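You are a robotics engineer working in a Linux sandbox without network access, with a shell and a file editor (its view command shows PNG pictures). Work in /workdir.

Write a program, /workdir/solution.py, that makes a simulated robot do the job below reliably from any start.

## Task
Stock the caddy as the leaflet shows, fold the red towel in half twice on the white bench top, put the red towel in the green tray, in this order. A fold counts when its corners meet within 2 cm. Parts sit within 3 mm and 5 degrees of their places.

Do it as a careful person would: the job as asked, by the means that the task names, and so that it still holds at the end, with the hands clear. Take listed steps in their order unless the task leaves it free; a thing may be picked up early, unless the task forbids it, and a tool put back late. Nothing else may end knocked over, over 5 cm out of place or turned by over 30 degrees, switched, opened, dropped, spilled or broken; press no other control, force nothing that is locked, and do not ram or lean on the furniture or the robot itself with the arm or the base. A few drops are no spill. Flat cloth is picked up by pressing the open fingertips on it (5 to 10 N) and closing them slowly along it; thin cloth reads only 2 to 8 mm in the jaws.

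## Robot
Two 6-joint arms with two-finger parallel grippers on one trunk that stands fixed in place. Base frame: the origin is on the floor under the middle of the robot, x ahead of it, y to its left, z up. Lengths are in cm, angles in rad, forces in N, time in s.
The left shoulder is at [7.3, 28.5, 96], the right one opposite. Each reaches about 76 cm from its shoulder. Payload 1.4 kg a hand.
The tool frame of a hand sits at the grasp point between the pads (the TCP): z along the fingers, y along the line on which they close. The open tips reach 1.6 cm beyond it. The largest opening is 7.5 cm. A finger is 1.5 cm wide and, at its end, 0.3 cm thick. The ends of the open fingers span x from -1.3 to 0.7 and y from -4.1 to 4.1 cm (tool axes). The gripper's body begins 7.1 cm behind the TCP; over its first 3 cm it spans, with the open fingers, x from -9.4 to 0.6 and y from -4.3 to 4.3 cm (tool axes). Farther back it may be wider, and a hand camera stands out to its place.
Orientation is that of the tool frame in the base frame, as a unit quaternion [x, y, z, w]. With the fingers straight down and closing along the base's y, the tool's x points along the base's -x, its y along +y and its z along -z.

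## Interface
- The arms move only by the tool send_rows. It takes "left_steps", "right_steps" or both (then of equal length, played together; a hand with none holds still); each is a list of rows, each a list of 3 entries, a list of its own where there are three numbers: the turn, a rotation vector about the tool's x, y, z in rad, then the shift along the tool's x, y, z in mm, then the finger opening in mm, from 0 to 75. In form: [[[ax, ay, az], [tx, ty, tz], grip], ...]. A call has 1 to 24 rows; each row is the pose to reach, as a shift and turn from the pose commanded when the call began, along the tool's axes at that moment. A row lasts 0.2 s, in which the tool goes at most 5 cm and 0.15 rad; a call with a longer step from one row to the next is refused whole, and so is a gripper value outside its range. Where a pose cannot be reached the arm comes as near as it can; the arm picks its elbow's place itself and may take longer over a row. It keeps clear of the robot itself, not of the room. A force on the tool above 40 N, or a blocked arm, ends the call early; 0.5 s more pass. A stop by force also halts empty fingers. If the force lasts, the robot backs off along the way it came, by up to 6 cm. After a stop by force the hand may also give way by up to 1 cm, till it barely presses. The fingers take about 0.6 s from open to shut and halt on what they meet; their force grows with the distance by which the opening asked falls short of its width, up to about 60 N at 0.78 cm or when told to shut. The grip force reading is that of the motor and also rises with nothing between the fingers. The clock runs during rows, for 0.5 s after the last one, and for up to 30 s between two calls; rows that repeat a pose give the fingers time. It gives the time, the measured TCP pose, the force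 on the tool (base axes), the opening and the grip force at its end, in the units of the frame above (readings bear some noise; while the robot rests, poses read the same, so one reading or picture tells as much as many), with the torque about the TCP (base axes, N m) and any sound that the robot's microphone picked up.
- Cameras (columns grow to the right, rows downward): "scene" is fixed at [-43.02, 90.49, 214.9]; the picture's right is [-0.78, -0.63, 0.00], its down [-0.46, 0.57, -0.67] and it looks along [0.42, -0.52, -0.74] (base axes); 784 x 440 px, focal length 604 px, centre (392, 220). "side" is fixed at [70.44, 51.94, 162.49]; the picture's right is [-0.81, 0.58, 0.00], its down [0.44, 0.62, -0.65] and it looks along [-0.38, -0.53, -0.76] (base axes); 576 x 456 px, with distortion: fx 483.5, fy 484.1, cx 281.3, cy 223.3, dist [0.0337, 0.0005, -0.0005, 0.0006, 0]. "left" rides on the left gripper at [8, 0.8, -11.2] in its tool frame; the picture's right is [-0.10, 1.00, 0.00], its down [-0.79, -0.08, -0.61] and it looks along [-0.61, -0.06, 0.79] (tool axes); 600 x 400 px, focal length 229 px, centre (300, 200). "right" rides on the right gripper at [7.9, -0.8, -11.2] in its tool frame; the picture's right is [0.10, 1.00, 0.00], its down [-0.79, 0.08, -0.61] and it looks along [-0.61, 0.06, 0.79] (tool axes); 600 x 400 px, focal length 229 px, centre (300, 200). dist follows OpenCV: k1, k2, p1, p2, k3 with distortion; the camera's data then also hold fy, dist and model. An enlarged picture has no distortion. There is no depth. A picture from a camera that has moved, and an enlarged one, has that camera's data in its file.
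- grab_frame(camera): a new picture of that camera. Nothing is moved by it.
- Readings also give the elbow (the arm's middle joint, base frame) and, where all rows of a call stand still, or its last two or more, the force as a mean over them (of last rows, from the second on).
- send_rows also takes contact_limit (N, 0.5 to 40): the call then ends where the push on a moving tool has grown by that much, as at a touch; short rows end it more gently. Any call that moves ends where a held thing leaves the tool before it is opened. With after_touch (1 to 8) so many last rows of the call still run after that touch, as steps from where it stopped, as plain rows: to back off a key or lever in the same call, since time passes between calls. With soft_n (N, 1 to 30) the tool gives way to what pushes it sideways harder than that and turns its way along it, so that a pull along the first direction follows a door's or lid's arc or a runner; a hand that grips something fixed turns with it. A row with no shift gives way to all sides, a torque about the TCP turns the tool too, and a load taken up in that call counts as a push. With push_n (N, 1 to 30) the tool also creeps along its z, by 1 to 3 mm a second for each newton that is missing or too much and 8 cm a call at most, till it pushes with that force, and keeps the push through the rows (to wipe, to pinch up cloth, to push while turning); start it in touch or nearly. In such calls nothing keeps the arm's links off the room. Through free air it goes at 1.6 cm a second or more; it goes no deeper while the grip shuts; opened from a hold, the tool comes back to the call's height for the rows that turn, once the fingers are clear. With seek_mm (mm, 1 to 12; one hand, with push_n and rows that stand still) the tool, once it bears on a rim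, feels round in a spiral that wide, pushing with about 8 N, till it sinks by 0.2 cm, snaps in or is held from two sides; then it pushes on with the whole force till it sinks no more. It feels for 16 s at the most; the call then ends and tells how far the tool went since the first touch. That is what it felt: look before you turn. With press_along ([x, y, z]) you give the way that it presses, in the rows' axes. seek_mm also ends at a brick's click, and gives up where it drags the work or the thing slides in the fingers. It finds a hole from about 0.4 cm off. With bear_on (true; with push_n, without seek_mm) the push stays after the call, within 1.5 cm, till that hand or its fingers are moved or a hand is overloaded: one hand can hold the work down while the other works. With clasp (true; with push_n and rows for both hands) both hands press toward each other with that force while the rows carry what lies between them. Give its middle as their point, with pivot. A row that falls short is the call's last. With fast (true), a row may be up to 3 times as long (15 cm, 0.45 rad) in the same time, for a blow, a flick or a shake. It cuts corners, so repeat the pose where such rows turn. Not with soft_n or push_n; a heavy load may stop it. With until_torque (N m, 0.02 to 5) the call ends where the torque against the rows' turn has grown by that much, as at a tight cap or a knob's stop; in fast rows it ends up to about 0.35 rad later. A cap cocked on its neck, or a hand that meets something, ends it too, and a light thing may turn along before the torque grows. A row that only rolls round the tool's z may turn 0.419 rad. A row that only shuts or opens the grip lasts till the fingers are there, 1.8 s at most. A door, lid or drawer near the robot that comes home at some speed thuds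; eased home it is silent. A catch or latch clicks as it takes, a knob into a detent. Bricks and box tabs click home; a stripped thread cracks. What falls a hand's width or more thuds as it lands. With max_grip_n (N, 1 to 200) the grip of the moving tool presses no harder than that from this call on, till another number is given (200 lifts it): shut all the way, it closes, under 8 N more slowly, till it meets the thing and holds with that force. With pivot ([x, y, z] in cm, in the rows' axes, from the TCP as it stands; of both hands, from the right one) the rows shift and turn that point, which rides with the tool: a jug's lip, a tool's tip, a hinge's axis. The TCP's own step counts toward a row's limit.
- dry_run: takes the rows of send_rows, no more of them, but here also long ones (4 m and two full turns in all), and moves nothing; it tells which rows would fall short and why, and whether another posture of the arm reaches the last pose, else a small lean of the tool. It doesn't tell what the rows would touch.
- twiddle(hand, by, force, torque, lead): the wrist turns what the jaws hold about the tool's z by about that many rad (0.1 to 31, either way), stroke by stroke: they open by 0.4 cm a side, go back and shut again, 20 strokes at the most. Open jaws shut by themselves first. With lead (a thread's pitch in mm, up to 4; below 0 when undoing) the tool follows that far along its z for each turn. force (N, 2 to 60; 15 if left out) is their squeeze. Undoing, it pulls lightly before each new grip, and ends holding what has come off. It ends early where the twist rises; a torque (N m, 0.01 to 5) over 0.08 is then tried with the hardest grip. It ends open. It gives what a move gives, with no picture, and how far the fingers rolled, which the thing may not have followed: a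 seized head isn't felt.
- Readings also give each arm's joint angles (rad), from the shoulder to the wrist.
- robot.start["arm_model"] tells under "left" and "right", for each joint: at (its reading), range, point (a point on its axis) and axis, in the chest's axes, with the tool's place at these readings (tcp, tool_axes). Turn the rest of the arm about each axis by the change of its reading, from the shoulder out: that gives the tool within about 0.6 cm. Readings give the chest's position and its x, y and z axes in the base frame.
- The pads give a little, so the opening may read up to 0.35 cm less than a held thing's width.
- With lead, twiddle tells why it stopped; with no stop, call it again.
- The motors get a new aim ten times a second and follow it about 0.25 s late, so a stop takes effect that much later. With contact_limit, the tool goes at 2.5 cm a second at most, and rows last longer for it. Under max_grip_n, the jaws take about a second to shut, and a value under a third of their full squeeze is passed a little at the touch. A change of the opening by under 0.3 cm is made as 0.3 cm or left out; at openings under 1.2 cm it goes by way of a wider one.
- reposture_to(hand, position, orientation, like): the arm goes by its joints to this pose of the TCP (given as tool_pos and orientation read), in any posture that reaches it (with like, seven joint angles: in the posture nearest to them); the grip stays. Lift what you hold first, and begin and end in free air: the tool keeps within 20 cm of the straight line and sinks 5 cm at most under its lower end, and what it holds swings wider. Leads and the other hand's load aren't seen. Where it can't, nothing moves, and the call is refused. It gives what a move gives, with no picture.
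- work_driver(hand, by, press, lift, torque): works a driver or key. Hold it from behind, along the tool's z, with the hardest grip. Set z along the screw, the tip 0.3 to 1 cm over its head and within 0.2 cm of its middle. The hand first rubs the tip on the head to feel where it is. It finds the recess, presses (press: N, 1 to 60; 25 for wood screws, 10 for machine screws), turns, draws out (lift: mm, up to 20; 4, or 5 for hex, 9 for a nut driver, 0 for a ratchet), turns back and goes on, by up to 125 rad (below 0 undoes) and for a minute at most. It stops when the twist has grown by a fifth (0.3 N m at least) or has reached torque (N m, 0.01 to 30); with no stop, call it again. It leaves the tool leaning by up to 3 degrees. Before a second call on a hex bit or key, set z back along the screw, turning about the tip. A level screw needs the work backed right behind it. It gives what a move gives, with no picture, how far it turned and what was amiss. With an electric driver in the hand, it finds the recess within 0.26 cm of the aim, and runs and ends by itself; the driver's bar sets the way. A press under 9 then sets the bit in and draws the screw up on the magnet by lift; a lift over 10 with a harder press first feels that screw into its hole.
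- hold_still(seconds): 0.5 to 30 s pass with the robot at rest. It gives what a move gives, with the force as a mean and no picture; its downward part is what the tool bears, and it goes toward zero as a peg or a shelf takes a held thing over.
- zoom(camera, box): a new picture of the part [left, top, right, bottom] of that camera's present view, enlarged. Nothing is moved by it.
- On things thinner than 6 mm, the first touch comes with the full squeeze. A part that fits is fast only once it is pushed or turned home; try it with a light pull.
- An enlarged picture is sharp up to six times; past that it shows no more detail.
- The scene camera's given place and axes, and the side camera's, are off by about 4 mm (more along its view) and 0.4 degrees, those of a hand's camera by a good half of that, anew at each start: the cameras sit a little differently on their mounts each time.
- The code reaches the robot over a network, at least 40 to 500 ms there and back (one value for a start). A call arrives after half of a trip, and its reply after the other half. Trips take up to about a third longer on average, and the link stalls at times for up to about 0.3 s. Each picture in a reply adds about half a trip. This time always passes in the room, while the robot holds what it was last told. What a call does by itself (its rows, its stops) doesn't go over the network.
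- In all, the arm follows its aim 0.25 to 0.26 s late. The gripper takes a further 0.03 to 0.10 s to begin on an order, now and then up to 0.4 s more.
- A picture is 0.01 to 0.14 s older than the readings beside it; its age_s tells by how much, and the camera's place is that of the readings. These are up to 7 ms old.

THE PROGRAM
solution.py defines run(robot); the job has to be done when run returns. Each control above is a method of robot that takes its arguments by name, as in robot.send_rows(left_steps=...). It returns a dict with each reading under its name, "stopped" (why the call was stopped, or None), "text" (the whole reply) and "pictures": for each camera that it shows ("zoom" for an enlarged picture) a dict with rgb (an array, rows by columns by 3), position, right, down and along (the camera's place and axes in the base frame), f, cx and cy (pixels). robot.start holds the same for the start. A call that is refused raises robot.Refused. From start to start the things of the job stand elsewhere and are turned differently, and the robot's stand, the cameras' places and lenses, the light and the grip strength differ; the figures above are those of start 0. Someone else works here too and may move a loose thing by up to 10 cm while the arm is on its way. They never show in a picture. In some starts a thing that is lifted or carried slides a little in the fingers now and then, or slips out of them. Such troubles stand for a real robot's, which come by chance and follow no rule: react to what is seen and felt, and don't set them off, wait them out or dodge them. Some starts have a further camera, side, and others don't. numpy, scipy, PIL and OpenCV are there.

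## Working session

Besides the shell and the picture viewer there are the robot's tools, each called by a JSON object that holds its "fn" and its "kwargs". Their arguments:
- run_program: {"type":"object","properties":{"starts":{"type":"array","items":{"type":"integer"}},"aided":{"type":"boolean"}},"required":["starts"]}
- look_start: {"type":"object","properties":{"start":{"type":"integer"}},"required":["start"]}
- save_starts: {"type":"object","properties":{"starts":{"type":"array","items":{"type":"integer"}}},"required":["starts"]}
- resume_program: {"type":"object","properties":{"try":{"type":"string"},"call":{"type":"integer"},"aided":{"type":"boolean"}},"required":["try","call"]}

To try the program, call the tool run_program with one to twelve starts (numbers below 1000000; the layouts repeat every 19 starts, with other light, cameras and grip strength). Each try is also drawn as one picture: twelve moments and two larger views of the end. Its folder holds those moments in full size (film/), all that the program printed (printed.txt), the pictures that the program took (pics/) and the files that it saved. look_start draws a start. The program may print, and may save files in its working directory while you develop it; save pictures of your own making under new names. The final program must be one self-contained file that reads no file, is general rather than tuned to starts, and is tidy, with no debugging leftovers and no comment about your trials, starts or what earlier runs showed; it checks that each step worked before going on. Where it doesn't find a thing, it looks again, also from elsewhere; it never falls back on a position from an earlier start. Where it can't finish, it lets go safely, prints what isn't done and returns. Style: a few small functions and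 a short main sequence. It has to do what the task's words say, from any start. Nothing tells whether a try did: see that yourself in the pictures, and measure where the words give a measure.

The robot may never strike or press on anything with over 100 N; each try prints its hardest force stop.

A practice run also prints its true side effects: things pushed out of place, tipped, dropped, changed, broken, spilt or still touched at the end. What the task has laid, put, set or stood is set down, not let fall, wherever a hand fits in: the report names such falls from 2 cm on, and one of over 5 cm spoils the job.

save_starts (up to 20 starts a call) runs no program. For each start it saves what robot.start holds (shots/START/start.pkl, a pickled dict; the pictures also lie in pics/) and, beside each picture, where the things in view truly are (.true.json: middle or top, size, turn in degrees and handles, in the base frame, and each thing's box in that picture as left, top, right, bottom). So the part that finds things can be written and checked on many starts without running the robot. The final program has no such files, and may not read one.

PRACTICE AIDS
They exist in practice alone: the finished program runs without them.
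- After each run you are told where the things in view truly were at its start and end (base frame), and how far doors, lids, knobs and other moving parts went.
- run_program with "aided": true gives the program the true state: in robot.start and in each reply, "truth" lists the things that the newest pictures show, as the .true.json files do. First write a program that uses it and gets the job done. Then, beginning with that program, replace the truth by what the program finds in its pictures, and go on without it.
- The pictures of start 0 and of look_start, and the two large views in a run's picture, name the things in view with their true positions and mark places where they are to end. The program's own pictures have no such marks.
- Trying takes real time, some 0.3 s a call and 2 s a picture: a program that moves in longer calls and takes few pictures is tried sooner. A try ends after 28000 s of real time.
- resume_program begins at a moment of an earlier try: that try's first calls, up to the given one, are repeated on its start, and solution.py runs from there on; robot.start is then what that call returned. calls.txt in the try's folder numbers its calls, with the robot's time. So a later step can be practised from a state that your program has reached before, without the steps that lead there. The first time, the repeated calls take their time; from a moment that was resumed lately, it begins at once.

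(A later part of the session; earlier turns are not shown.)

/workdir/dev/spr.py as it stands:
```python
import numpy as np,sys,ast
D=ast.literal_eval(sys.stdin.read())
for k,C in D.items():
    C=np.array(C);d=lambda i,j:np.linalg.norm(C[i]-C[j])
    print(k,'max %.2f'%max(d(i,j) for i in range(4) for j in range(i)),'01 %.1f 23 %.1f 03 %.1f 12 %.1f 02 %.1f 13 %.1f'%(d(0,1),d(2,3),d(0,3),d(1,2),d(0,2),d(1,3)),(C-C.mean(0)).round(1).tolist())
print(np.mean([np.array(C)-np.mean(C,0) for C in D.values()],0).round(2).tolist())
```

{"fn": "run_program", "kwargs": {"starts": [259,260,261,262,263,264,265,266,267,268,269,270]}}

```text
start 259: the program ran to its end; ended at 670 s after 421 calls; force stops 0; side effects: none; picture: runs/048_start259/film.png
truly, at the start (base frame, cm): signal horn middle [42.2, -22.7, 80.2], turned -140.0 degrees; sun lotion bottle middle [35.0, -12.1, 80.0], turned -17.0 degrees; sting spray can middle [42.6, -30.6, 79.4], turned -157.0 degrees; lesson wax block middle [45.6, -51.7, 76.7], turned 0.0 degrees; lesson wax block middle [40.3, -58.3, 76.7], turned -18.0 degrees; face zinc stick middle [35.9, -35.8, 77.5], turned -29.0 degrees; face zinc stick middle [35.3, -28.2, 77.5], turned 68.0 degrees; face zinc stick middle [50.8, -46.2, 77.5], turned 177.0 degrees; face zinc stick middle [37.1, -48.0, 77.5], turned -131.0 degrees; red towel middle [45.8, 10.5, 75.9], its own corners [[37.5, 19.6, 74.3], [50.9, 14.3, 74.5], [59.2, 3.1, 76.4], [32.0, -0.1, 74.3]], 37% lying open; white bench top top [66.6, 7.0, 74.0], turned -90.0 degrees; green tray top [49.6, 43.0, 74.4], turned -90.0 degrees; lesson caddy middle [58.1, -30.5, 75.5], turned -90.0 degrees
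truly, at the end (base frame, cm): signal horn middle [64.1, -23.5, 81.0], turned 169.0 degrees; sun lotion bottle middle [64.2, -30.6, 80.8], turned -47.0 degrees; sting spray can middle [64.2, -37.4, 80.2], turned -178.0 degrees; lesson wax block middle [58.0, -25.6, 77.5], turned 90.0 degrees; lesson wax block middle [57.9, -35.4, 77.5], turned -89.0 degrees; face zinc stick middle [52.1, -22.3, 78.3], turned 31.0 degrees; face zinc stick middle [52.2, -27.7, 78.3], turned 118.0 degrees; face zinc stick middle [52.2, -33.2, 78.3], turned -104.0 degrees; face zinc stick middle [52.2, -38.7, 78.3], turned -112.0 degrees; red towel middle [49.0, 43.5, 75.6], its own corners [[40.6, 51.7, 74.7], [39.5, 52.2, 75.5], [40.0, 51.6, 76.1], [40.8, 51.2, 76.6]], 26% lying open; white bench top top [66.6, 7.0, 74.0], turned -90.0 degrees; green tray top [49.6, 43.0, 74.4], turned -90.0 degrees; green tray middle [49.6, 43.0, 76.0], turned -90.0 degrees; lesson caddy middle [58.1, -30.5, 75.5], turned -90.0 degrees
Done: the caddy is stocked and the towel lies folded in the tray.

start 260: the program ran to its end; ended at 675 s after 379 calls; force stops 0; side effects: none; picture: runs/048_start260/film.png
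truly, at the start (base frame, cm): signal horn middle [28.4, -21.9, 80.2], turned 80.0 degrees; sun lotion bottle middle [40.6, -50.0, 80.0], turned 112.0 degrees; sting spray can middle [23.3, -49.1, 79.4], turned 105.0 degrees; lesson wax block middle [32.1, -54.2, 76.7], turned -138.0 degrees; lesson wax block middle [33.5, -30.5, 76.7], turned -112.0 degrees; face zinc stick middle [34.5, -19.9, 77.5], turned -171.0 degrees; face zinc stick middle [34.4, -43.9, 77.5], turned -170.0 degrees; face zinc stick middle [49.9, -11.2, 77.5], turned 149.0 degrees; face zinc stick middle [33.0, -13.4, 77.5], turned -106.0 degrees; red towel middle [43.4, 8.2, 75.9], its own corners [[35.5, 17.6, 74.3], [48.5, 12.0, 74.4], [56.2, 0.2, 77.5], [28.7, -2.1, 74.3]], 37% lying open; white bench top top [56.6, 7.0, 74.0], turned -90.0 degrees; green tray top [39.6, 43.0, 74.4], turned -90.0 degrees; lesson caddy middle [48.1, -30.5, 75.5], turned -90.0 degrees
truly, at the end (base frame, cm): signal horn middle [54.2, -23.5, 81.0], turned 89.0 degrees; sun lotion bottle middle [54.2, -30.5, 80.8], turned 142.0 degrees; sting spray can middle [54.2, -37.5, 80.2], turned 175.0 degrees; lesson wax block middle [47.9, -25.4, 77.5], turned 90.0 degrees; lesson wax block middle [48.0, -35.5, 77.5], turned 90.0 degrees; face zinc stick middle [42.2, -22.5, 78.3], turned -141.0 degrees; face zinc stick middle [42.1, -27.7, 78.3], turned -90.0 degrees; face zinc stick middle [42.2, -33.3, 78.3], turned 179.0 degrees; face zinc stick middle [42.2, -38.6, 78.3], turned -146.0 degrees; red towel middle [40.2, 43.4, 75.6], its own corners [[31.5, 49.9, 74.7], [30.4, 51.8, 74.7], [29.7, 50.2, 75.9], [31.2, 50.4, 76.8]], 27% lying open; white bench top top [56.6, 7.0, 74.0], turned -90.0 degrees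; green tray top [39.6, 43.0, 74.4], turned -90.0 degrees; green tray middle [39.6, 43.0, 76.0], turned -90.0 degrees; lesson caddy middle [48.1, -30.5, 75.5], turned -90.0 degrees
Done: the caddy is stocked and the towel lies folded in the tray.

start 261: the program ran to its end; ended at 555 s after 410 calls; force stops 0; side effects: none; picture: runs/048_start261/film.png
truly, at the start (base frame, cm): signal horn middle [43.3, -12.6, 80.2], turned -166.0 degrees; sun lotion bottle middle [63.1, -47.1, 80.0], turned -152.0 degrees; sting spray can middle [32.6, -24.3, 79.4], turned -164.0 degrees; lesson wax block middle [37.0, -44.2, 76.7], turned 133.0 degrees; lesson wax block middle [43.4, -34.7, 76.7], turned -57.0 degrees; face zinc stick middle [39.0, -52.4, 77.5], turned 159.0 degrees; face zinc stick middle [43.8, -57.8, 77.5], turned -163.0 degrees; face zinc stick middle [36.6, -15.2, 77.5], turned 141.0 degrees; face zinc stick middle [38.9, -26.7, 77.5], turned -63.0 degrees; red towel middle [49.7, 10.8, 75.9], its own corners [[39.4, 17.3, 74.3], [53.8, 15.2, 74.3], [64.1, 7.6, 76.7], [38.7, -1.4, 74.3]], 34% lying open; white bench top top [66.6, 7.0, 74.0], turned -90.0 degrees; green tray top [49.6, 43.0, 74.4], turned -90.0 degrees
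truly, at the end (base frame, cm): signal horn middle [64.2, -23.5, 81.0], turned 133.0 degrees; sun lotion bottle middle [64.2, -30.6, 80.8], turned -133.0 degrees; sting spray can middle [64.2, -37.4, 80.2], turned 156.0 degrees; lesson wax block middle [57.8, -25.5, 77.5], turned -90.0 degrees; lesson wax block middle [58.0, -35.4, 77.5], turned -90.0 degrees; face zinc stick middle [52.2, -22.4, 78.3], turned -122.0 degrees; face zinc stick middle [52.1, -27.7, 78.3], turned -124.0 degrees; face zinc stick middle [52.2, -33.1, 78.3], turned 161.0 degrees; face zinc stick middle [52.1, -38.7, 78.3], turned -85.0 degrees; red towel middle [48.3, 44.0, 75.6], its own corners [[39.2, 50.0, 74.7], [37.8, 50.7, 75.3], [37.3, 50.2, 75.8], [38.5, 50.3, 76.7]], 27% lying open; white bench top top [66.6, 7.0, 74.0], turned -90.0 degrees; green tray top [49.6, 43.0, 74.4], turned -90.0 degrees; green tray middle [49.6, 43.0, 76.0], turned -90.0 degrees; lesson caddy middle [58.1, -30.5, 75.5], turned -90.0 degrees
Done: the caddy is stocked and the towel lies folded in the tray.

start 262: the program ran to its end; ended at 594 s after 430 calls; force stops 0; side effects: none; picture: runs/048_start262/film.png
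truly, at the start (base frame, cm): signal horn middle [57.0, -63.2, 80.2], turned -17.0 degrees; sun lotion bottle middle [35.2, -32.7, 80.0], turned -14.0 degrees; sting spray can middle [35.6, -14.5, 79.4], turned 152.0 degrees; lesson wax block middle [36.3, -60.8, 76.7], turned 34.0 degrees; lesson wax block middle [36.0, -50.8, 76.7], turned 144.0 degrees; face zinc stick middle [39.8, -26.4, 77.5], turned 78.0 degrees; face zinc stick middle [45.7, -47.6, 77.5], turned -92.0 degrees; face zinc stick middle [54.3, -21.0, 77.5], turned 85.0 degrees; face zinc stick middle [38.8, -39.4, 77.5], turned 140.0 degrees; red towel middle [53.0, 1.1, 75.9], its own corners [[43.6, 9.2, 74.3], [57.8, 4.8, 74.5], [66.7, -5.2, 76.5], [40.0, -9.5, 74.3]], 36% lying open; white bench top top [66.6, -3.0, 74.0], turned -90.0 degrees; green tray top [49.6, 33.0, 74.4], turned -90.0 degrees
truly, at the end (base frame, cm): signal horn middle [64.2, -33.4, 81.0], turned -26.0 degrees; sun lotion bottle middle [64.2, -40.4, 80.8], turned -23.0 degrees; sting spray can middle [64.2, -47.4, 80.2], turned 102.0 degrees; lesson wax block middle [58.0, -35.6, 77.5], turned -90.0 degrees; lesson wax block middle [58.0, -45.6, 77.5], turned 90.0 degrees; face zinc stick middle [52.2, -32.3, 78.3], turned 118.0 degrees; face zinc stick middle [52.2, -37.7, 78.3], turned -22.0 degrees; face zinc stick middle [52.1, -43.3, 78.3], turned 6.0 degrees; face zinc stick middle [52.2, -48.6, 78.3], turned 140.0 degrees; red towel middle [49.8, 33.8, 75.6], its own corners [[41.5, 41.1, 74.7], [40.1, 41.8, 74.9], [40.3, 41.5, 75.8], [40.3, 41.2, 76.4]], 26% lying open; white bench top top [66.6, -3.0, 74.0], turned -90.0 degrees; green tray top [49.6, 33.0, 74.4], turned -90.0 degrees; green tray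 middle [49.6, 33.0, 76.0], turned -90.0 degrees; lesson caddy middle [58.1, -40.5, 75.5], turned -90.0 degrees
Done: the caddy is stocked and the towel lies folded in the tray.

start 263: the program ran to its end; ended at 560 s after 412 calls; force stops 0; side effects: none; picture: runs/048_start263/film.png
truly, at the start (base frame, cm): signal horn middle [51.3, -45.5, 80.2], turned 0.0 degrees; sun lotion bottle middle [32.7, -38.0, 80.0], turned -171.0 degrees; sting spray can middle [26.2, -16.4, 79.4], turned 91.0 degrees; lesson wax block middle [27.7, -54.2, 76.7], turned 116.0 degrees; lesson wax block middle [43.6, -16.1, 76.7], turned -176.0 degrees; face zinc stick middle [27.1, -33.9, 77.5], turned -180.0 degrees; face zinc stick middle [35.8, -52.7, 77.5], turned -111.0 degrees; face zinc stick middle [41.2, -47.2, 77.5], turned -166.0 degrees; face zinc stick middle [33.7, -16.4, 77.5], turned 13.0 degrees; red towel middle [36.2, 9.1, 75.9], its own corners [[24.1, 11.3, 74.3], [38.2, 14.6, 74.3], [50.6, 11.7, 76.8], [30.8, -6.9, 74.3]], 35% lying open; white bench top top [56.6, 7.0, 74.0], turned -90.0 degrees; green tray top [39.6, 43.0, 74.4], turned -90.0 degrees; lesson caddy middle [48.1, -30.5, 75.5], turned -90.0 degrees
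truly, at the end (base frame, cm): signal horn middle [54.0, -23.6, 81.0], turned 79.0 degrees; sun lotion bottle middle [54.2, -30.4, 80.8], turned -151.0 degrees; sting spray can middle [54.2, -37.5, 80.2], turned 31.0 degrees; lesson wax block middle [47.9, -25.5, 77.5], turned -90.0 degrees; lesson wax block middle [47.9, -35.4, 77.5], turned 90.0 degrees; face zinc stick middle [42.2, -22.4, 78.3], turned -80.0 degrees; face zinc stick middle [42.2, -27.8, 78.3], turned -21.0 degrees; face zinc stick middle [42.2, -33.2, 78.3], turned -87.0 degrees; face zinc stick middle [42.2, -38.6, 78.3], turned -27.0 degrees; red towel middle [38.9, 43.3, 75.6], its own corners [[29.5, 50.3, 74.7], [28.6, 50.8, 75.5], [28.8, 50.3, 76.1], [29.8, 50.4, 76.6]], 27% lying open; white bench top top [56.6, 7.0, 74.0], turned -90.0 degrees; green tray top [39.6, 43.0, 74.4], turned -90.0 degrees; green tray middle [39.6, 43.0, 76.0], turned -90.0 degrees; lesson caddy middle [48.1, -30.5, 75.5], turned -90.0 degrees
Done: the caddy is stocked and the towel lies folded in the tray.

start 264: the program ran to its end; ended at 668 s after 429 calls; force stops 1, the hardest at 40 N; side effects: none; picture: runs/048_start264/film.png
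truly, at the start (base frame, cm): signal horn middle [35.2, -17.7, 80.2], turned -174.0 degrees; sun lotion bottle middle [38.5, -33.1, 80.0], turned 54.0 degrees; sting spray can middle [29.7, -41.1, 79.4], turned 66.0 degrees; lesson wax block middle [31.2, -61.4, 76.7], turned -56.0 degrees; lesson wax block middle [38.1, -50.7, 76.7], turned -170.0 degrees; face zinc stick middle [31.3, -31.1, 77.5], turned 13.0 degrees; face zinc stick middle [38.9, -59.4, 77.5], turned -51.0 degrees; face zinc stick middle [41.7, -17.2, 77.5], turned -68.0 degrees; face zinc stick middle [29.2, -18.4, 77.5], turned 169.0 degrees; red towel middle [43.0, -0.4, 76.0], its own corners [[32.6, 4.9, 74.3], [47.3, 4.3, 74.3], [57.7, -2.6, 75.5], [33.1, -12.4, 74.3]], 34% lying open; white bench top top [61.6, 2.0, 74.0], turned -90.0 degrees; green tray top [44.6, 38.0, 74.4], turned -90.0 degrees; lesson caddy middle [53.1, -35.5, 75.5], turned -90.0 degrees
truly, at the end (base frame, cm): signal horn middle [59.1, -28.6, 81.0], turned -133.0 degrees; sun lotion bottle middle [59.1, -35.4, 80.8], turned 54.0 degrees; sting spray can middle [59.2, -42.5, 80.2], turned 96.0 degrees; lesson wax block middle [52.9, -30.4, 77.5], turned -89.0 degrees; lesson wax block middle [53.0, -40.4, 77.5], turned 90.0 degrees; face zinc stick middle [47.2, -27.5, 78.3], turned 62.0 degrees; face zinc stick middle [47.2, -32.7, 78.3], turned 20.0 degrees; face zinc stick middle [47.2, -38.3, 78.3], turned -157.0 degrees; face zinc stick middle [47.2, -43.5, 78.3], turned 109.0 degrees; red towel middle [44.2, 40.2, 75.6], its own corners [[35.9, 48.3, 74.8], [33.9, 47.2, 75.2], [34.9, 47.7, 76.1], [34.8, 47.7, 76.6]], 26% lying open; white bench top top [61.6, 2.0, 74.0], turned -90.0 degrees; green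 tray top [44.6, 38.0, 74.4], turned -90.0 degrees; green tray middle [44.6, 38.0, 76.0], turned -90.0 degrees; lesson caddy middle [53.1, -35.5, 75.5], turned -90.0 degrees
Done: the caddy is stocked and the towel lies folded in the tray.

start 265: the program ran to its end; ended at 826 s after 527 calls; force stops 1, the hardest at 40 N; side effects: none; picture: runs/048_start265/film.png
truly, at the start (base frame, cm): signal horn middle [35.5, -13.9, 80.2], turned 36.0 degrees; sun lotion bottle middle [28.3, -29.0, 80.0], turned -43.0 degrees; sting spray can middle [19.9, -27.6, 79.4], turned 101.0 degrees; lesson wax block middle [21.9, -47.6, 76.7], turned -13.0 degrees; lesson wax block middle [39.0, -49.3, 76.7], turned -134.0 degrees; face zinc stick middle [25.2, -20.4, 77.5], turned 116.0 degrees; face zinc stick middle [23.0, -56.3, 77.5], turned -60.0 degrees; face zinc stick middle [28.0, -41.5, 77.5], turned 35.0 degrees; face zinc stick middle [21.7, -15.3, 77.5], turned 23.0 degrees; red towel middle [34.1, 9.0, 75.9], its own corners [[22.1, 9.0, 74.3], [36.6, 13.9, 74.3], [48.4, 10.4, 76.9], [27.1, -5.4, 74.3]], 34% lying open; white bench top top [51.6, 7.0, 74.0], turned -90.0 degrees; green tray top [34.6, 43.0, 74.4], turned -90.0 degrees; lesson caddy middle [43.1, -30.5, 75.5], turned -90.0 degrees
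truly, at the end (base frame, cm): signal horn middle [49.2, -23.4, 81.0], turned 69.0 degrees; sun lotion bottle middle [49.2, -30.4, 80.8], turned -43.0 degrees; sting spray can middle [49.0, -37.4, 80.2], turned 52.0 degrees; lesson wax block middle [42.8, -25.5, 77.5], turned -90.0 degrees; lesson wax block middle [42.9, -35.5, 77.5], turned 90.0 degrees; face zinc stick middle [37.1, -22.3, 78.3], turned 105.0 degrees; face zinc stick middle [37.2, -27.7, 78.3], turned 81.0 degrees; face zinc stick middle [37.2, -33.1, 78.3], turned 134.0 degrees; face zinc stick middle [37.1, -38.5, 78.3], turned -27.0 degrees; red towel middle [34.3, 43.3, 75.6], its own corners [[24.8, 51.7, 74.8], [26.5, 50.3, 74.7], [25.2, 50.5, 76.7], [24.3, 51.1, 75.4]], 27% lying open; white bench top top [51.6, 7.0, 74.0], turned -90.0 degrees; green tray top [34.6, 43.0, 74.4], turned -90.0 degrees; green tray middle [34.6, 43.0, 76.0], turned -90.0 degrees; lesson caddy middle [43.1, -30.5, 75.5], turned -90.0 degrees
Done: the caddy is stocked and the towel lies folded in the tray.

start 266: the program ran to its end; ended at 579 s after 399 calls; force stops 0; side effects: none; picture: runs/048_start266/film.png
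truly, at the start (base frame, cm): signal horn middle [30.0, -32.8, 80.2], turned 179.0 degrees; sun lotion bottle middle [25.6, -50.3, 80.0], turned -160.0 degrees; sting spray can middle [26.9, -41.4, 79.4], turned -7.0 degrees; lesson wax block middle [27.7, -61.5, 76.7], turned -65.0 degrees; lesson wax block middle [34.0, -41.8, 76.7], turned 98.0 degrees; face zinc stick middle [46.4, -61.5, 77.5], turned 45.0 degrees; face zinc stick middle [42.3, -55.6, 77.5], turned -101.0 degrees; face zinc stick middle [32.7, -23.3, 77.5], turned 30.0 degrees; face zinc stick middle [28.1, -11.9, 77.5], turned -30.0 degrees; red towel middle [45.8, -2.7, 75.9], its own corners [[34.5, 2.8, 74.3], [49.3, 1.8, 74.3], [60.0, -5.5, 77.5], [35.0, -15.9, 74.3]], 35% lying open; white bench top top [56.6, -3.0, 74.0], turned -90.0 degrees; green tray top [39.6, 33.0, 74.4], turned -90.0 degrees; lesson caddy middle [48.1, -40.5, 75.5], turned -90.0 degrees; green tray middle [39.6, 33.0, 76.0], turned -90.0 degrees
truly, at the end (base frame, cm): signal horn middle [54.1, -33.5, 81.0], turned -111.0 degrees; sun lotion bottle middle [54.2, -40.5, 80.8], turned -129.0 degrees; sting spray can middle [54.2, -47.4, 80.2], turned 43.0 degrees; lesson wax block middle [47.9, -35.5, 77.5], turned -89.0 degrees; lesson wax block middle [48.0, -45.6, 77.5], turned 90.0 degrees; face zinc stick middle [42.0, -32.3, 78.3], turned 145.0 degrees; face zinc stick middle [42.1, -37.8, 78.3], turned -131.0 degrees; face zinc stick middle [42.2, -43.3, 78.3], turned -49.0 degrees; face zinc stick middle [42.2, -48.5, 78.3], turned -99.0 degrees; red towel middle [39.0, 33.5, 75.6], its own corners [[29.9, 40.6, 74.7], [28.9, 41.2, 75.4], [29.2, 40.8, 76.1], [30.3, 40.8, 76.5]], 26% lying open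; white bench top top [56.6, -3.0, 74.0], turned -90.0 degrees; green tray top [39.6, 33.0, 74.4], turned -90.0 degrees; green tray middle [39.6, 33.0, 76.0], turned -90.0 degrees; lesson caddy middle [48.1, -40.5, 75.5], turned -90.0 degrees
Done: the caddy is stocked and the towel lies folded in the tray.

start 267: the program ran to its end; ended at 632 s after 427 calls; force stops 0; side effects: none; picture: runs/048_start267/film.png
truly, at the start (base frame, cm): signal horn middle [31.9, -45.5, 80.2], turned -39.0 degrees; sun lotion bottle middle [21.0, -13.1, 80.0], turned 42.0 degrees; sting spray can middle [34.0, -18.1, 79.4], turned -81.0 degrees; lesson wax block middle [27.1, -26.3, 76.7], turned 146.0 degrees; lesson wax block middle [41.7, -40.7, 76.7], turned 179.0 degrees; face zinc stick middle [33.5, -11.1, 77.5], turned -97.0 degrees; face zinc stick middle [28.3, -39.0, 77.5], turned -172.0 degrees; face zinc stick middle [27.7, -13.0, 77.5], turned -64.0 degrees; face zinc stick middle [35.7, -31.1, 77.5], turned -92.0 degrees; red towel middle [42.1, 13.9, 75.9], its own corners [[30.0, 15.1, 74.3], [43.8, 19.6, 74.3], [55.7, 18.1, 77.5], [38.6, -2.9, 74.3]], 35% lying open; white bench top top [56.6, 12.0, 74.0], turned -90.0 degrees; green tray top [39.6, 48.0, 74.4], turned -90.0 degrees; lesson caddy middle [48.1, -25.5, 75.5], turned -90.0 degrees
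truly, at the end (base frame, cm): signal horn middle [54.1, -18.6, 81.0], turned 51.0 degrees; sun lotion bottle middle [54.2, -25.5, 80.8], turned 32.0 degrees; sting spray can middle [54.2, -32.5, 80.2], turned -100.0 degrees; lesson wax block middle [47.9, -20.6, 77.5], turned -89.0 degrees; lesson wax block middle [48.0, -30.4, 77.5], turned 90.0 degrees; face zinc stick middle [42.2, -17.4, 78.3], turned -87.0 degrees; face zinc stick middle [42.2, -22.7, 78.3], turned -62.0 degrees; face zinc stick middle [42.1, -28.1, 78.3], turned -64.0 degrees; face zinc stick middle [42.2, -33.5, 78.3], turned -101.0 degrees; red towel middle [39.9, 48.7, 75.6], its own corners [[30.8, 55.5, 74.7], [30.0, 56.2, 75.3], [30.0, 55.9, 76.0], [31.2, 56.4, 76.4]], 25% lying open; white bench top top [56.6, 12.0, 74.0], turned -90.0 degrees; green tray top [39.6, 48.0, 74.4], turned -90.0 degrees; green tray middle [39.6, 48.0, 76.0], turned -90.0 degrees; lesson caddy middle [48.1, -25.5, 75.5], turned -90.0 degrees
Done: the caddy is stocked and the towel lies folded in the tray.

start 268: the program ran to its end; ended at 676 s after 460 calls; force stops 0; side effects: none; picture: runs/048_start268/film.png
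truly, at the start (base frame, cm): signal horn middle [48.0, -41.0, 80.2], turned -2.0 degrees; sun lotion bottle middle [49.1, -34.8, 80.0], turned -102.0 degrees; sting spray can middle [47.1, -13.6, 79.4], turned 85.0 degrees; lesson wax block middle [39.2, -48.1, 76.7], turned -73.0 degrees; lesson wax block middle [39.2, -31.9, 76.7], turned -6.0 degrees; face zinc stick middle [62.1, -49.0, 77.5], turned -98.0 degrees; face zinc stick middle [55.6, -39.8, 77.5], turned -78.0 degrees; face zinc stick middle [45.9, -5.2, 77.5], turned 143.0 degrees; face zinc stick middle [49.4, -23.3, 77.5], turned 12.0 degrees; red towel middle [55.2, 14.5, 75.9], its own corners [[46.8, 23.9, 74.3], [59.9, 18.4, 74.3], [68.4, 6.9, 76.8], [41.1, 3.7, 74.3]], 37% lying open; white bench top top [71.6, 12.0, 74.0], turned -90.0 degrees; green tray top [54.6, 48.0, 74.4], turned -90.0 degrees
truly, at the end (base frame, cm): signal horn middle [69.2, -18.4, 81.0], turned -12.0 degrees; sun lotion bottle middle [69.2, -25.6, 80.8], turned -52.0 degrees; sting spray can middle [69.2, -32.4, 80.2], turned 64.0 degrees; lesson wax block middle [63.0, -20.5, 77.5], turned 90.0 degrees; lesson wax block middle [63.0, -30.5, 77.5], turned -90.0 degrees; face zinc stick middle [57.2, -17.4, 78.3], turned -30.0 degrees; face zinc stick middle [57.2, -22.7, 78.3], turned -18.0 degrees; face zinc stick middle [57.2, -28.1, 78.3], turned 163.0 degrees; face zinc stick middle [57.2, -33.5, 78.3], turned 1.0 degrees; red towel middle [53.2, 49.1, 75.6], its own corners [[44.7, 55.6, 74.7], [43.4, 56.5, 75.1], [42.7, 56.2, 75.7], [44.2, 56.8, 76.4]], 27% lying open; white bench top top [71.6, 12.0, 74.0], turned -90.0 degrees; green tray top [54.6, 48.0, 74.4], turned -90.0 degrees; green tray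 middle [54.6, 48.0, 76.0], turned -90.0 degrees
Done: the caddy is stocked and the towel lies folded in the tray.

start 269: the program ran to its end; ended at 590 s after 390 calls; force stops 0; side effects: none; picture: runs/048_start269/film.png
truly, at the start (base frame, cm): signal horn middle [55.0, -50.5, 80.2], turned 82.0 degrees; sun lotion bottle middle [29.5, -40.5, 80.0], turned -66.0 degrees; sting spray can middle [44.9, -17.4, 79.4], turned 161.0 degrees; lesson wax block middle [36.2, -56.0, 76.7], turned -13.0 degrees; lesson wax block middle [46.9, -56.2, 76.7], turned 26.0 degrees; face zinc stick middle [32.8, -22.7, 77.5], turned 66.0 degrees; face zinc stick middle [36.9, -50.9, 77.5], turned 178.0 degrees; face zinc stick middle [39.0, -26.4, 77.5], turned -71.0 degrees; face zinc stick middle [38.3, -15.5, 77.5], turned -157.0 degrees; red towel middle [41.6, 6.2, 75.9], its own corners [[29.4, 6.6, 74.3], [43.1, 11.7, 74.4], [54.7, 11.3, 77.2], [39.2, -10.8, 74.3]], 35% lying open; white bench top top [61.6, 2.0, 74.0], turned -90.0 degrees; green tray top [44.6, 38.0, 74.4], turned -90.0 degrees; lesson caddy middle [53.1, -35.5, 75.5], turned -90.0 degrees; leaflet middle [78.6, -28.9, 87.3], turned -77.0 degrees
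truly, at the end (base frame, cm): signal horn middle [59.0, -28.5, 81.0], turned 41.0 degrees; sun lotion bottle middle [59.2, -35.5, 80.8], turned -55.0 degrees; sting spray can middle [59.2, -42.4, 80.2], turned 127.0 degrees; lesson wax block middle [53.0, -30.6, 77.5], turned 90.0 degrees; lesson wax block middle [52.9, -40.5, 77.5], turned -89.0 degrees; face zinc stick middle [47.2, -27.3, 78.3], turned 106.0 degrees; face zinc stick middle [47.2, -32.8, 78.3], turned -102.0 degrees; face zinc stick middle [47.2, -38.2, 78.3], turned -151.0 degrees; face zinc stick middle [47.2, -43.5, 78.3], turned 163.0 degrees; red towel middle [43.7, 39.0, 75.6], its own corners [[34.1, 44.6, 74.7], [33.0, 45.7, 75.4], [33.3, 45.7, 76.0], [34.2, 46.2, 76.6]], 26% lying open; white bench top top [61.6, 2.0, 74.0], turned -90.0 degrees; green tray top [44.6, 38.0, 74.4], turned -90.0 degrees; green tray middle [44.6, 38.0, 76.0], turned -90.0 degrees; lesson caddy middle [53.1, -35.5, 75.5], turned -90.0 degrees
Done: the caddy is stocked and the towel lies folded in the tray.

start 270: the program ran to its end; ended at 583 s after 421 calls; force stops 0; side effects: none; picture: runs/048_start270/film.png
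truly, at the start (base frame, cm): signal horn middle [37.5, -29.0, 80.2], turned -42.0 degrees; sun lotion bottle middle [36.4, -40.8, 80.0], turned -85.0 degrees; sting spray can middle [29.6, -12.5, 79.4], turned 164.0 degrees; lesson wax block middle [28.7, -48.3, 76.7], turned -90.0 degrees; lesson wax block middle [37.2, -52.1, 76.7], turned -45.0 degrees; face zinc stick middle [29.3, -36.3, 77.5], turned -22.0 degrees; face zinc stick middle [34.3, -62.0, 77.5], turned -163.0 degrees; face zinc stick middle [34.5, -21.0, 77.5], turned 174.0 degrees; face zinc stick middle [30.7, -29.6, 77.5], turned 35.0 degrees; red towel middle [44.9, 2.6, 76.0], its own corners [[33.6, 6.7, 74.3], [48.0, 7.5, 74.3], [59.5, 2.5, 76.8], [36.6, -12.5, 74.3]], 35% lying open; white bench top top [61.6, 2.0, 74.0], turned -90.0 degrees; green tray top [44.6, 38.0, 74.4], turned -90.0 degrees; lesson caddy middle [53.1, -35.5, 75.5], turned -90.0 degrees
truly, at the end (base frame, cm): signal horn middle [59.1, -28.5, 81.0], turned -102.0 degrees; sun lotion bottle middle [59.1, -35.6, 80.8], turned -75.0 degrees; sting spray can middle [59.1, -42.4, 80.2], turned 114.0 degrees; lesson wax block middle [52.8, -30.5, 77.5], turned -90.0 degrees; lesson wax block middle [53.0, -40.4, 77.5], turned -90.0 degrees; face zinc stick middle [47.2, -27.3, 78.3], turned 68.0 degrees; face zinc stick middle [47.2, -32.7, 78.3], turned -133.0 degrees; face zinc stick middle [47.2, -38.3, 78.3], turned 85.0 degrees; face zinc stick middle [47.2, -43.5, 78.3], turned 15.0 degrees; red towel middle [44.8, 38.7, 75.6], its own corners [[36.1, 45.8, 74.7], [35.1, 46.5, 75.2], [34.3, 45.8, 75.8], [35.4, 45.7, 76.5]], 26% lying open; white bench top top [61.6, 2.0, 74.0], turned -90.0 degrees;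 green tray top [44.6, 38.0, 74.4], turned -90.0 degrees; green tray middle [44.6, 38.0, 76.0], turned -90.0 degrees; lesson caddy middle [53.1, -35.5, 75.5], turned -90.0 degrees
Done: the caddy is stocked and the towel lies folded in the tray.
```

```bash
cd /workdir; cat > dev/d048.txt <<'E'
{259:[[40.6,51.7],[39.5,52.2],[40.0,51.6],[40.8,51.2]],260:[[31.5,49.9],[30.4,51.8],[29.7,50.2],[31.2,50.4]],261:[[39.2,50.0],[37.8,50.7],[37.3,50.2],[38.5,50.3]],262:[[41.5,41.1],[40.1,41.8],[40.3,41.5],[40.3,41.2]],263:[[29.5,50.3],[28.6,50.8],[28.8,50.3],[29.8,50.4]],264:[[35.9,48.3],[33.9,47.2],[34.9,47.7],[34.8,47.7]],265:[[24.8,51.7],[26.5,50.3],[25.2,50.5],[24.3,51.1]],266:[[29.9,40.6],[28.9,41.2],[29.2,40.8],[30.3,40.8]],267:[[30.8,55.5],[30.0,56.2],[30.0,55.9],[31.2,56.4]],268:[[44.7,55.6],[43.4,56.5],[42.7,56.2],[44.2,56.8]],269:[[34.1,44.6],[33.0,45.7],[33.3,45.7],[34.2,46.2]],270:[[36.1,45.8],[35.1,46.5],[34.3,45.8],[35.4,45.7]]}
E
python3 dev/spr.py < dev/d048.txt; for s in 264 265; do grep -n -i "stop" runs/048_start$s/calls.txt | head -5 | cut -c1-200; done; head -3 runs/048_start264/calls.txt | cut -c1-200; ls runs/048_start264/pics | grep -c png
```

```text
259 max 1.64 01 1.2 23 0.9 03 0.5 12 0.8 02 0.6 13 1.6 [[0.4, 0.0], [-0.7, 0.5], [-0.2, -0.1], [0.6, -0.5]]
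260 max 2.20 01 2.2 23 1.5 03 0.6 12 1.7 02 1.8 13 1.6 [[0.8, -0.7], [-0.3, 1.2], [-1.0, -0.4], [0.5, -0.2]]
261 max 1.91 01 1.6 23 1.2 03 0.8 12 0.7 02 1.9 13 0.8 [[1.0, -0.3], [-0.4, 0.4], [-0.9, -0.1], [0.3, 0.0]]
262 max 1.57 01 1.6 23 0.3 03 1.2 12 0.4 02 1.3 13 0.6 [[1.0, -0.3], [-0.4, 0.4], [-0.2, 0.1], [-0.2, -0.2]]
263 max 1.26 01 1.0 23 1.0 03 0.3 12 0.5 02 0.7 13 1.3 [[0.3, -0.1], [-0.6, 0.4], [-0.4, -0.1], [0.6, -0.0]]
264 max 2.28 01 2.3 23 0.1 03 1.3 12 1.1 02 1.2 13 1.0 [[1.0, 0.6], [-1.0, -0.5], [0.0, -0.0], [-0.1, -0.0]]
265 max 2.34 01 2.2 23 1.1 03 0.8 12 1.3 02 1.3 13 2.3 [[-0.4, 0.8], [1.3, -0.6], [0.0, -0.4], [-0.9, 0.2]]
266 max 1.46 01 1.2 23 1.1 03 0.4 12 0.5 02 0.7 13 1.5 [[0.3, -0.2], [-0.7, 0.4], [-0.4, -0.1], [0.7, -0.1]]
267 max 1.30 01 1.1 23 1.3 03 1.0 12 0.3 02 0.9 13 1.2 [[0.3, -0.5], [-0.5, 0.2], [-0.5, -0.1], [0.7, 0.4]]
268 max 2.09 01 1.6 23 1.6 03 1.3 12 0.8 02 2.1 13 0.9 [[1.0, -0.7], [-0.4, 0.2], [-1.0, -0.1], [0.5, 0.5]]
269 max 1.60 01 1.6 23 1.0 03 1.6 12 0.3 02 1.4 13 1.3 [[0.5, -0.9], [-0.6, 0.2], [-0.4, 0.2], [0.6, 0.7]]
270 max 1.80 01 1.2 23 1.1 03 0.7 12 1.1 02 1.8 13 0.9 [[0.9, -0.2], [-0.1, 0.5], [-0.9, -0.2], [0.2, -0.2]]
[[0.58, -0.21], [-0.37, 0.27], [-0.49, -0.1], [0.28, 0.05]]
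1 0.2 s zoom
2 4.0 s send_rows
3 4.3 s zoom
98
```

```bash
cd /workdir; for s in 260 264 265 268; do echo $s $(ls runs/048_start$s/pics | grep png | tail -26 | tr '\n' ' ' | sed 's/.png//g'); done; cd dev; cat pv.py; python3 pv.py 048_start264 "-20:" 5 260; cp ../v/a.png ../v/a264.png; python3 pv.py 048_start265 "-30:" 6 220; cp ../v/a.png ../v/a265.png
```

```text
260 308_left 310_left 312_left 313_right 315_left 316_right 320_right 333_left 351_left 352_right 354_left 355_right 358_left 359_right 376_left 378_left 379_right 381_right 392_right 400_left 401_right 403_left 405_left 407_left 409_left 429_left
264 347_left 349_left 352_left 353_right 355_left 356_right 359_right 372_left 397_left 398_right 400_right 402_left 403_right 407_left 408_right 425_left 426_right 428_right 439_right 446_left 447_right 449_left 451_left 453_left 456_left 477_left
265 429_right 433_right 448_left 464_left 465_right 468_right 481_left 500_left 501_right 503_left 504_right 507_left 508_right 526_left 527_right 529_right 539_right 547_left 548_right 550_left 552_left 554_left 556_left 558_left 560_left 579_left
268 383_zoom 386_left 389_left 391_left 392_right 394_left 395_right 398_right 412_left 430_left 431_right 433_left 435_right 438_left 441_right 443_right 460_left 461_right 463_right 474_right 481_left 482_right 484_left 487_left 489_left 508_left
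import sys,glob,cv2,numpy as np
from util import sheet
ims=[]
for run in sys.argv[1].split(','):
    F=sorted(glob.glob(f'/workdir/runs/{run}/pics/*.png'))
    for f in eval('F['+sys.argv[2]+']'):
        i=cv2.cvtColor(cv2.imread(f),cv2.COLOR_BGR2RGB);H=int(sys.argv[4]);i=cv2.resize(i,(int(i.shape[1]*H/i.shape[0]),H),interpolation=cv2.INTER_AREA);cv2.putText(i,run[-3:]+' '+f.split('/')[-1],(5,16),0,.5,(255,255,0),1);ims.append(i)
sheet(ims,int(sys.argv[3]),'/workdir/v/a.png')
```

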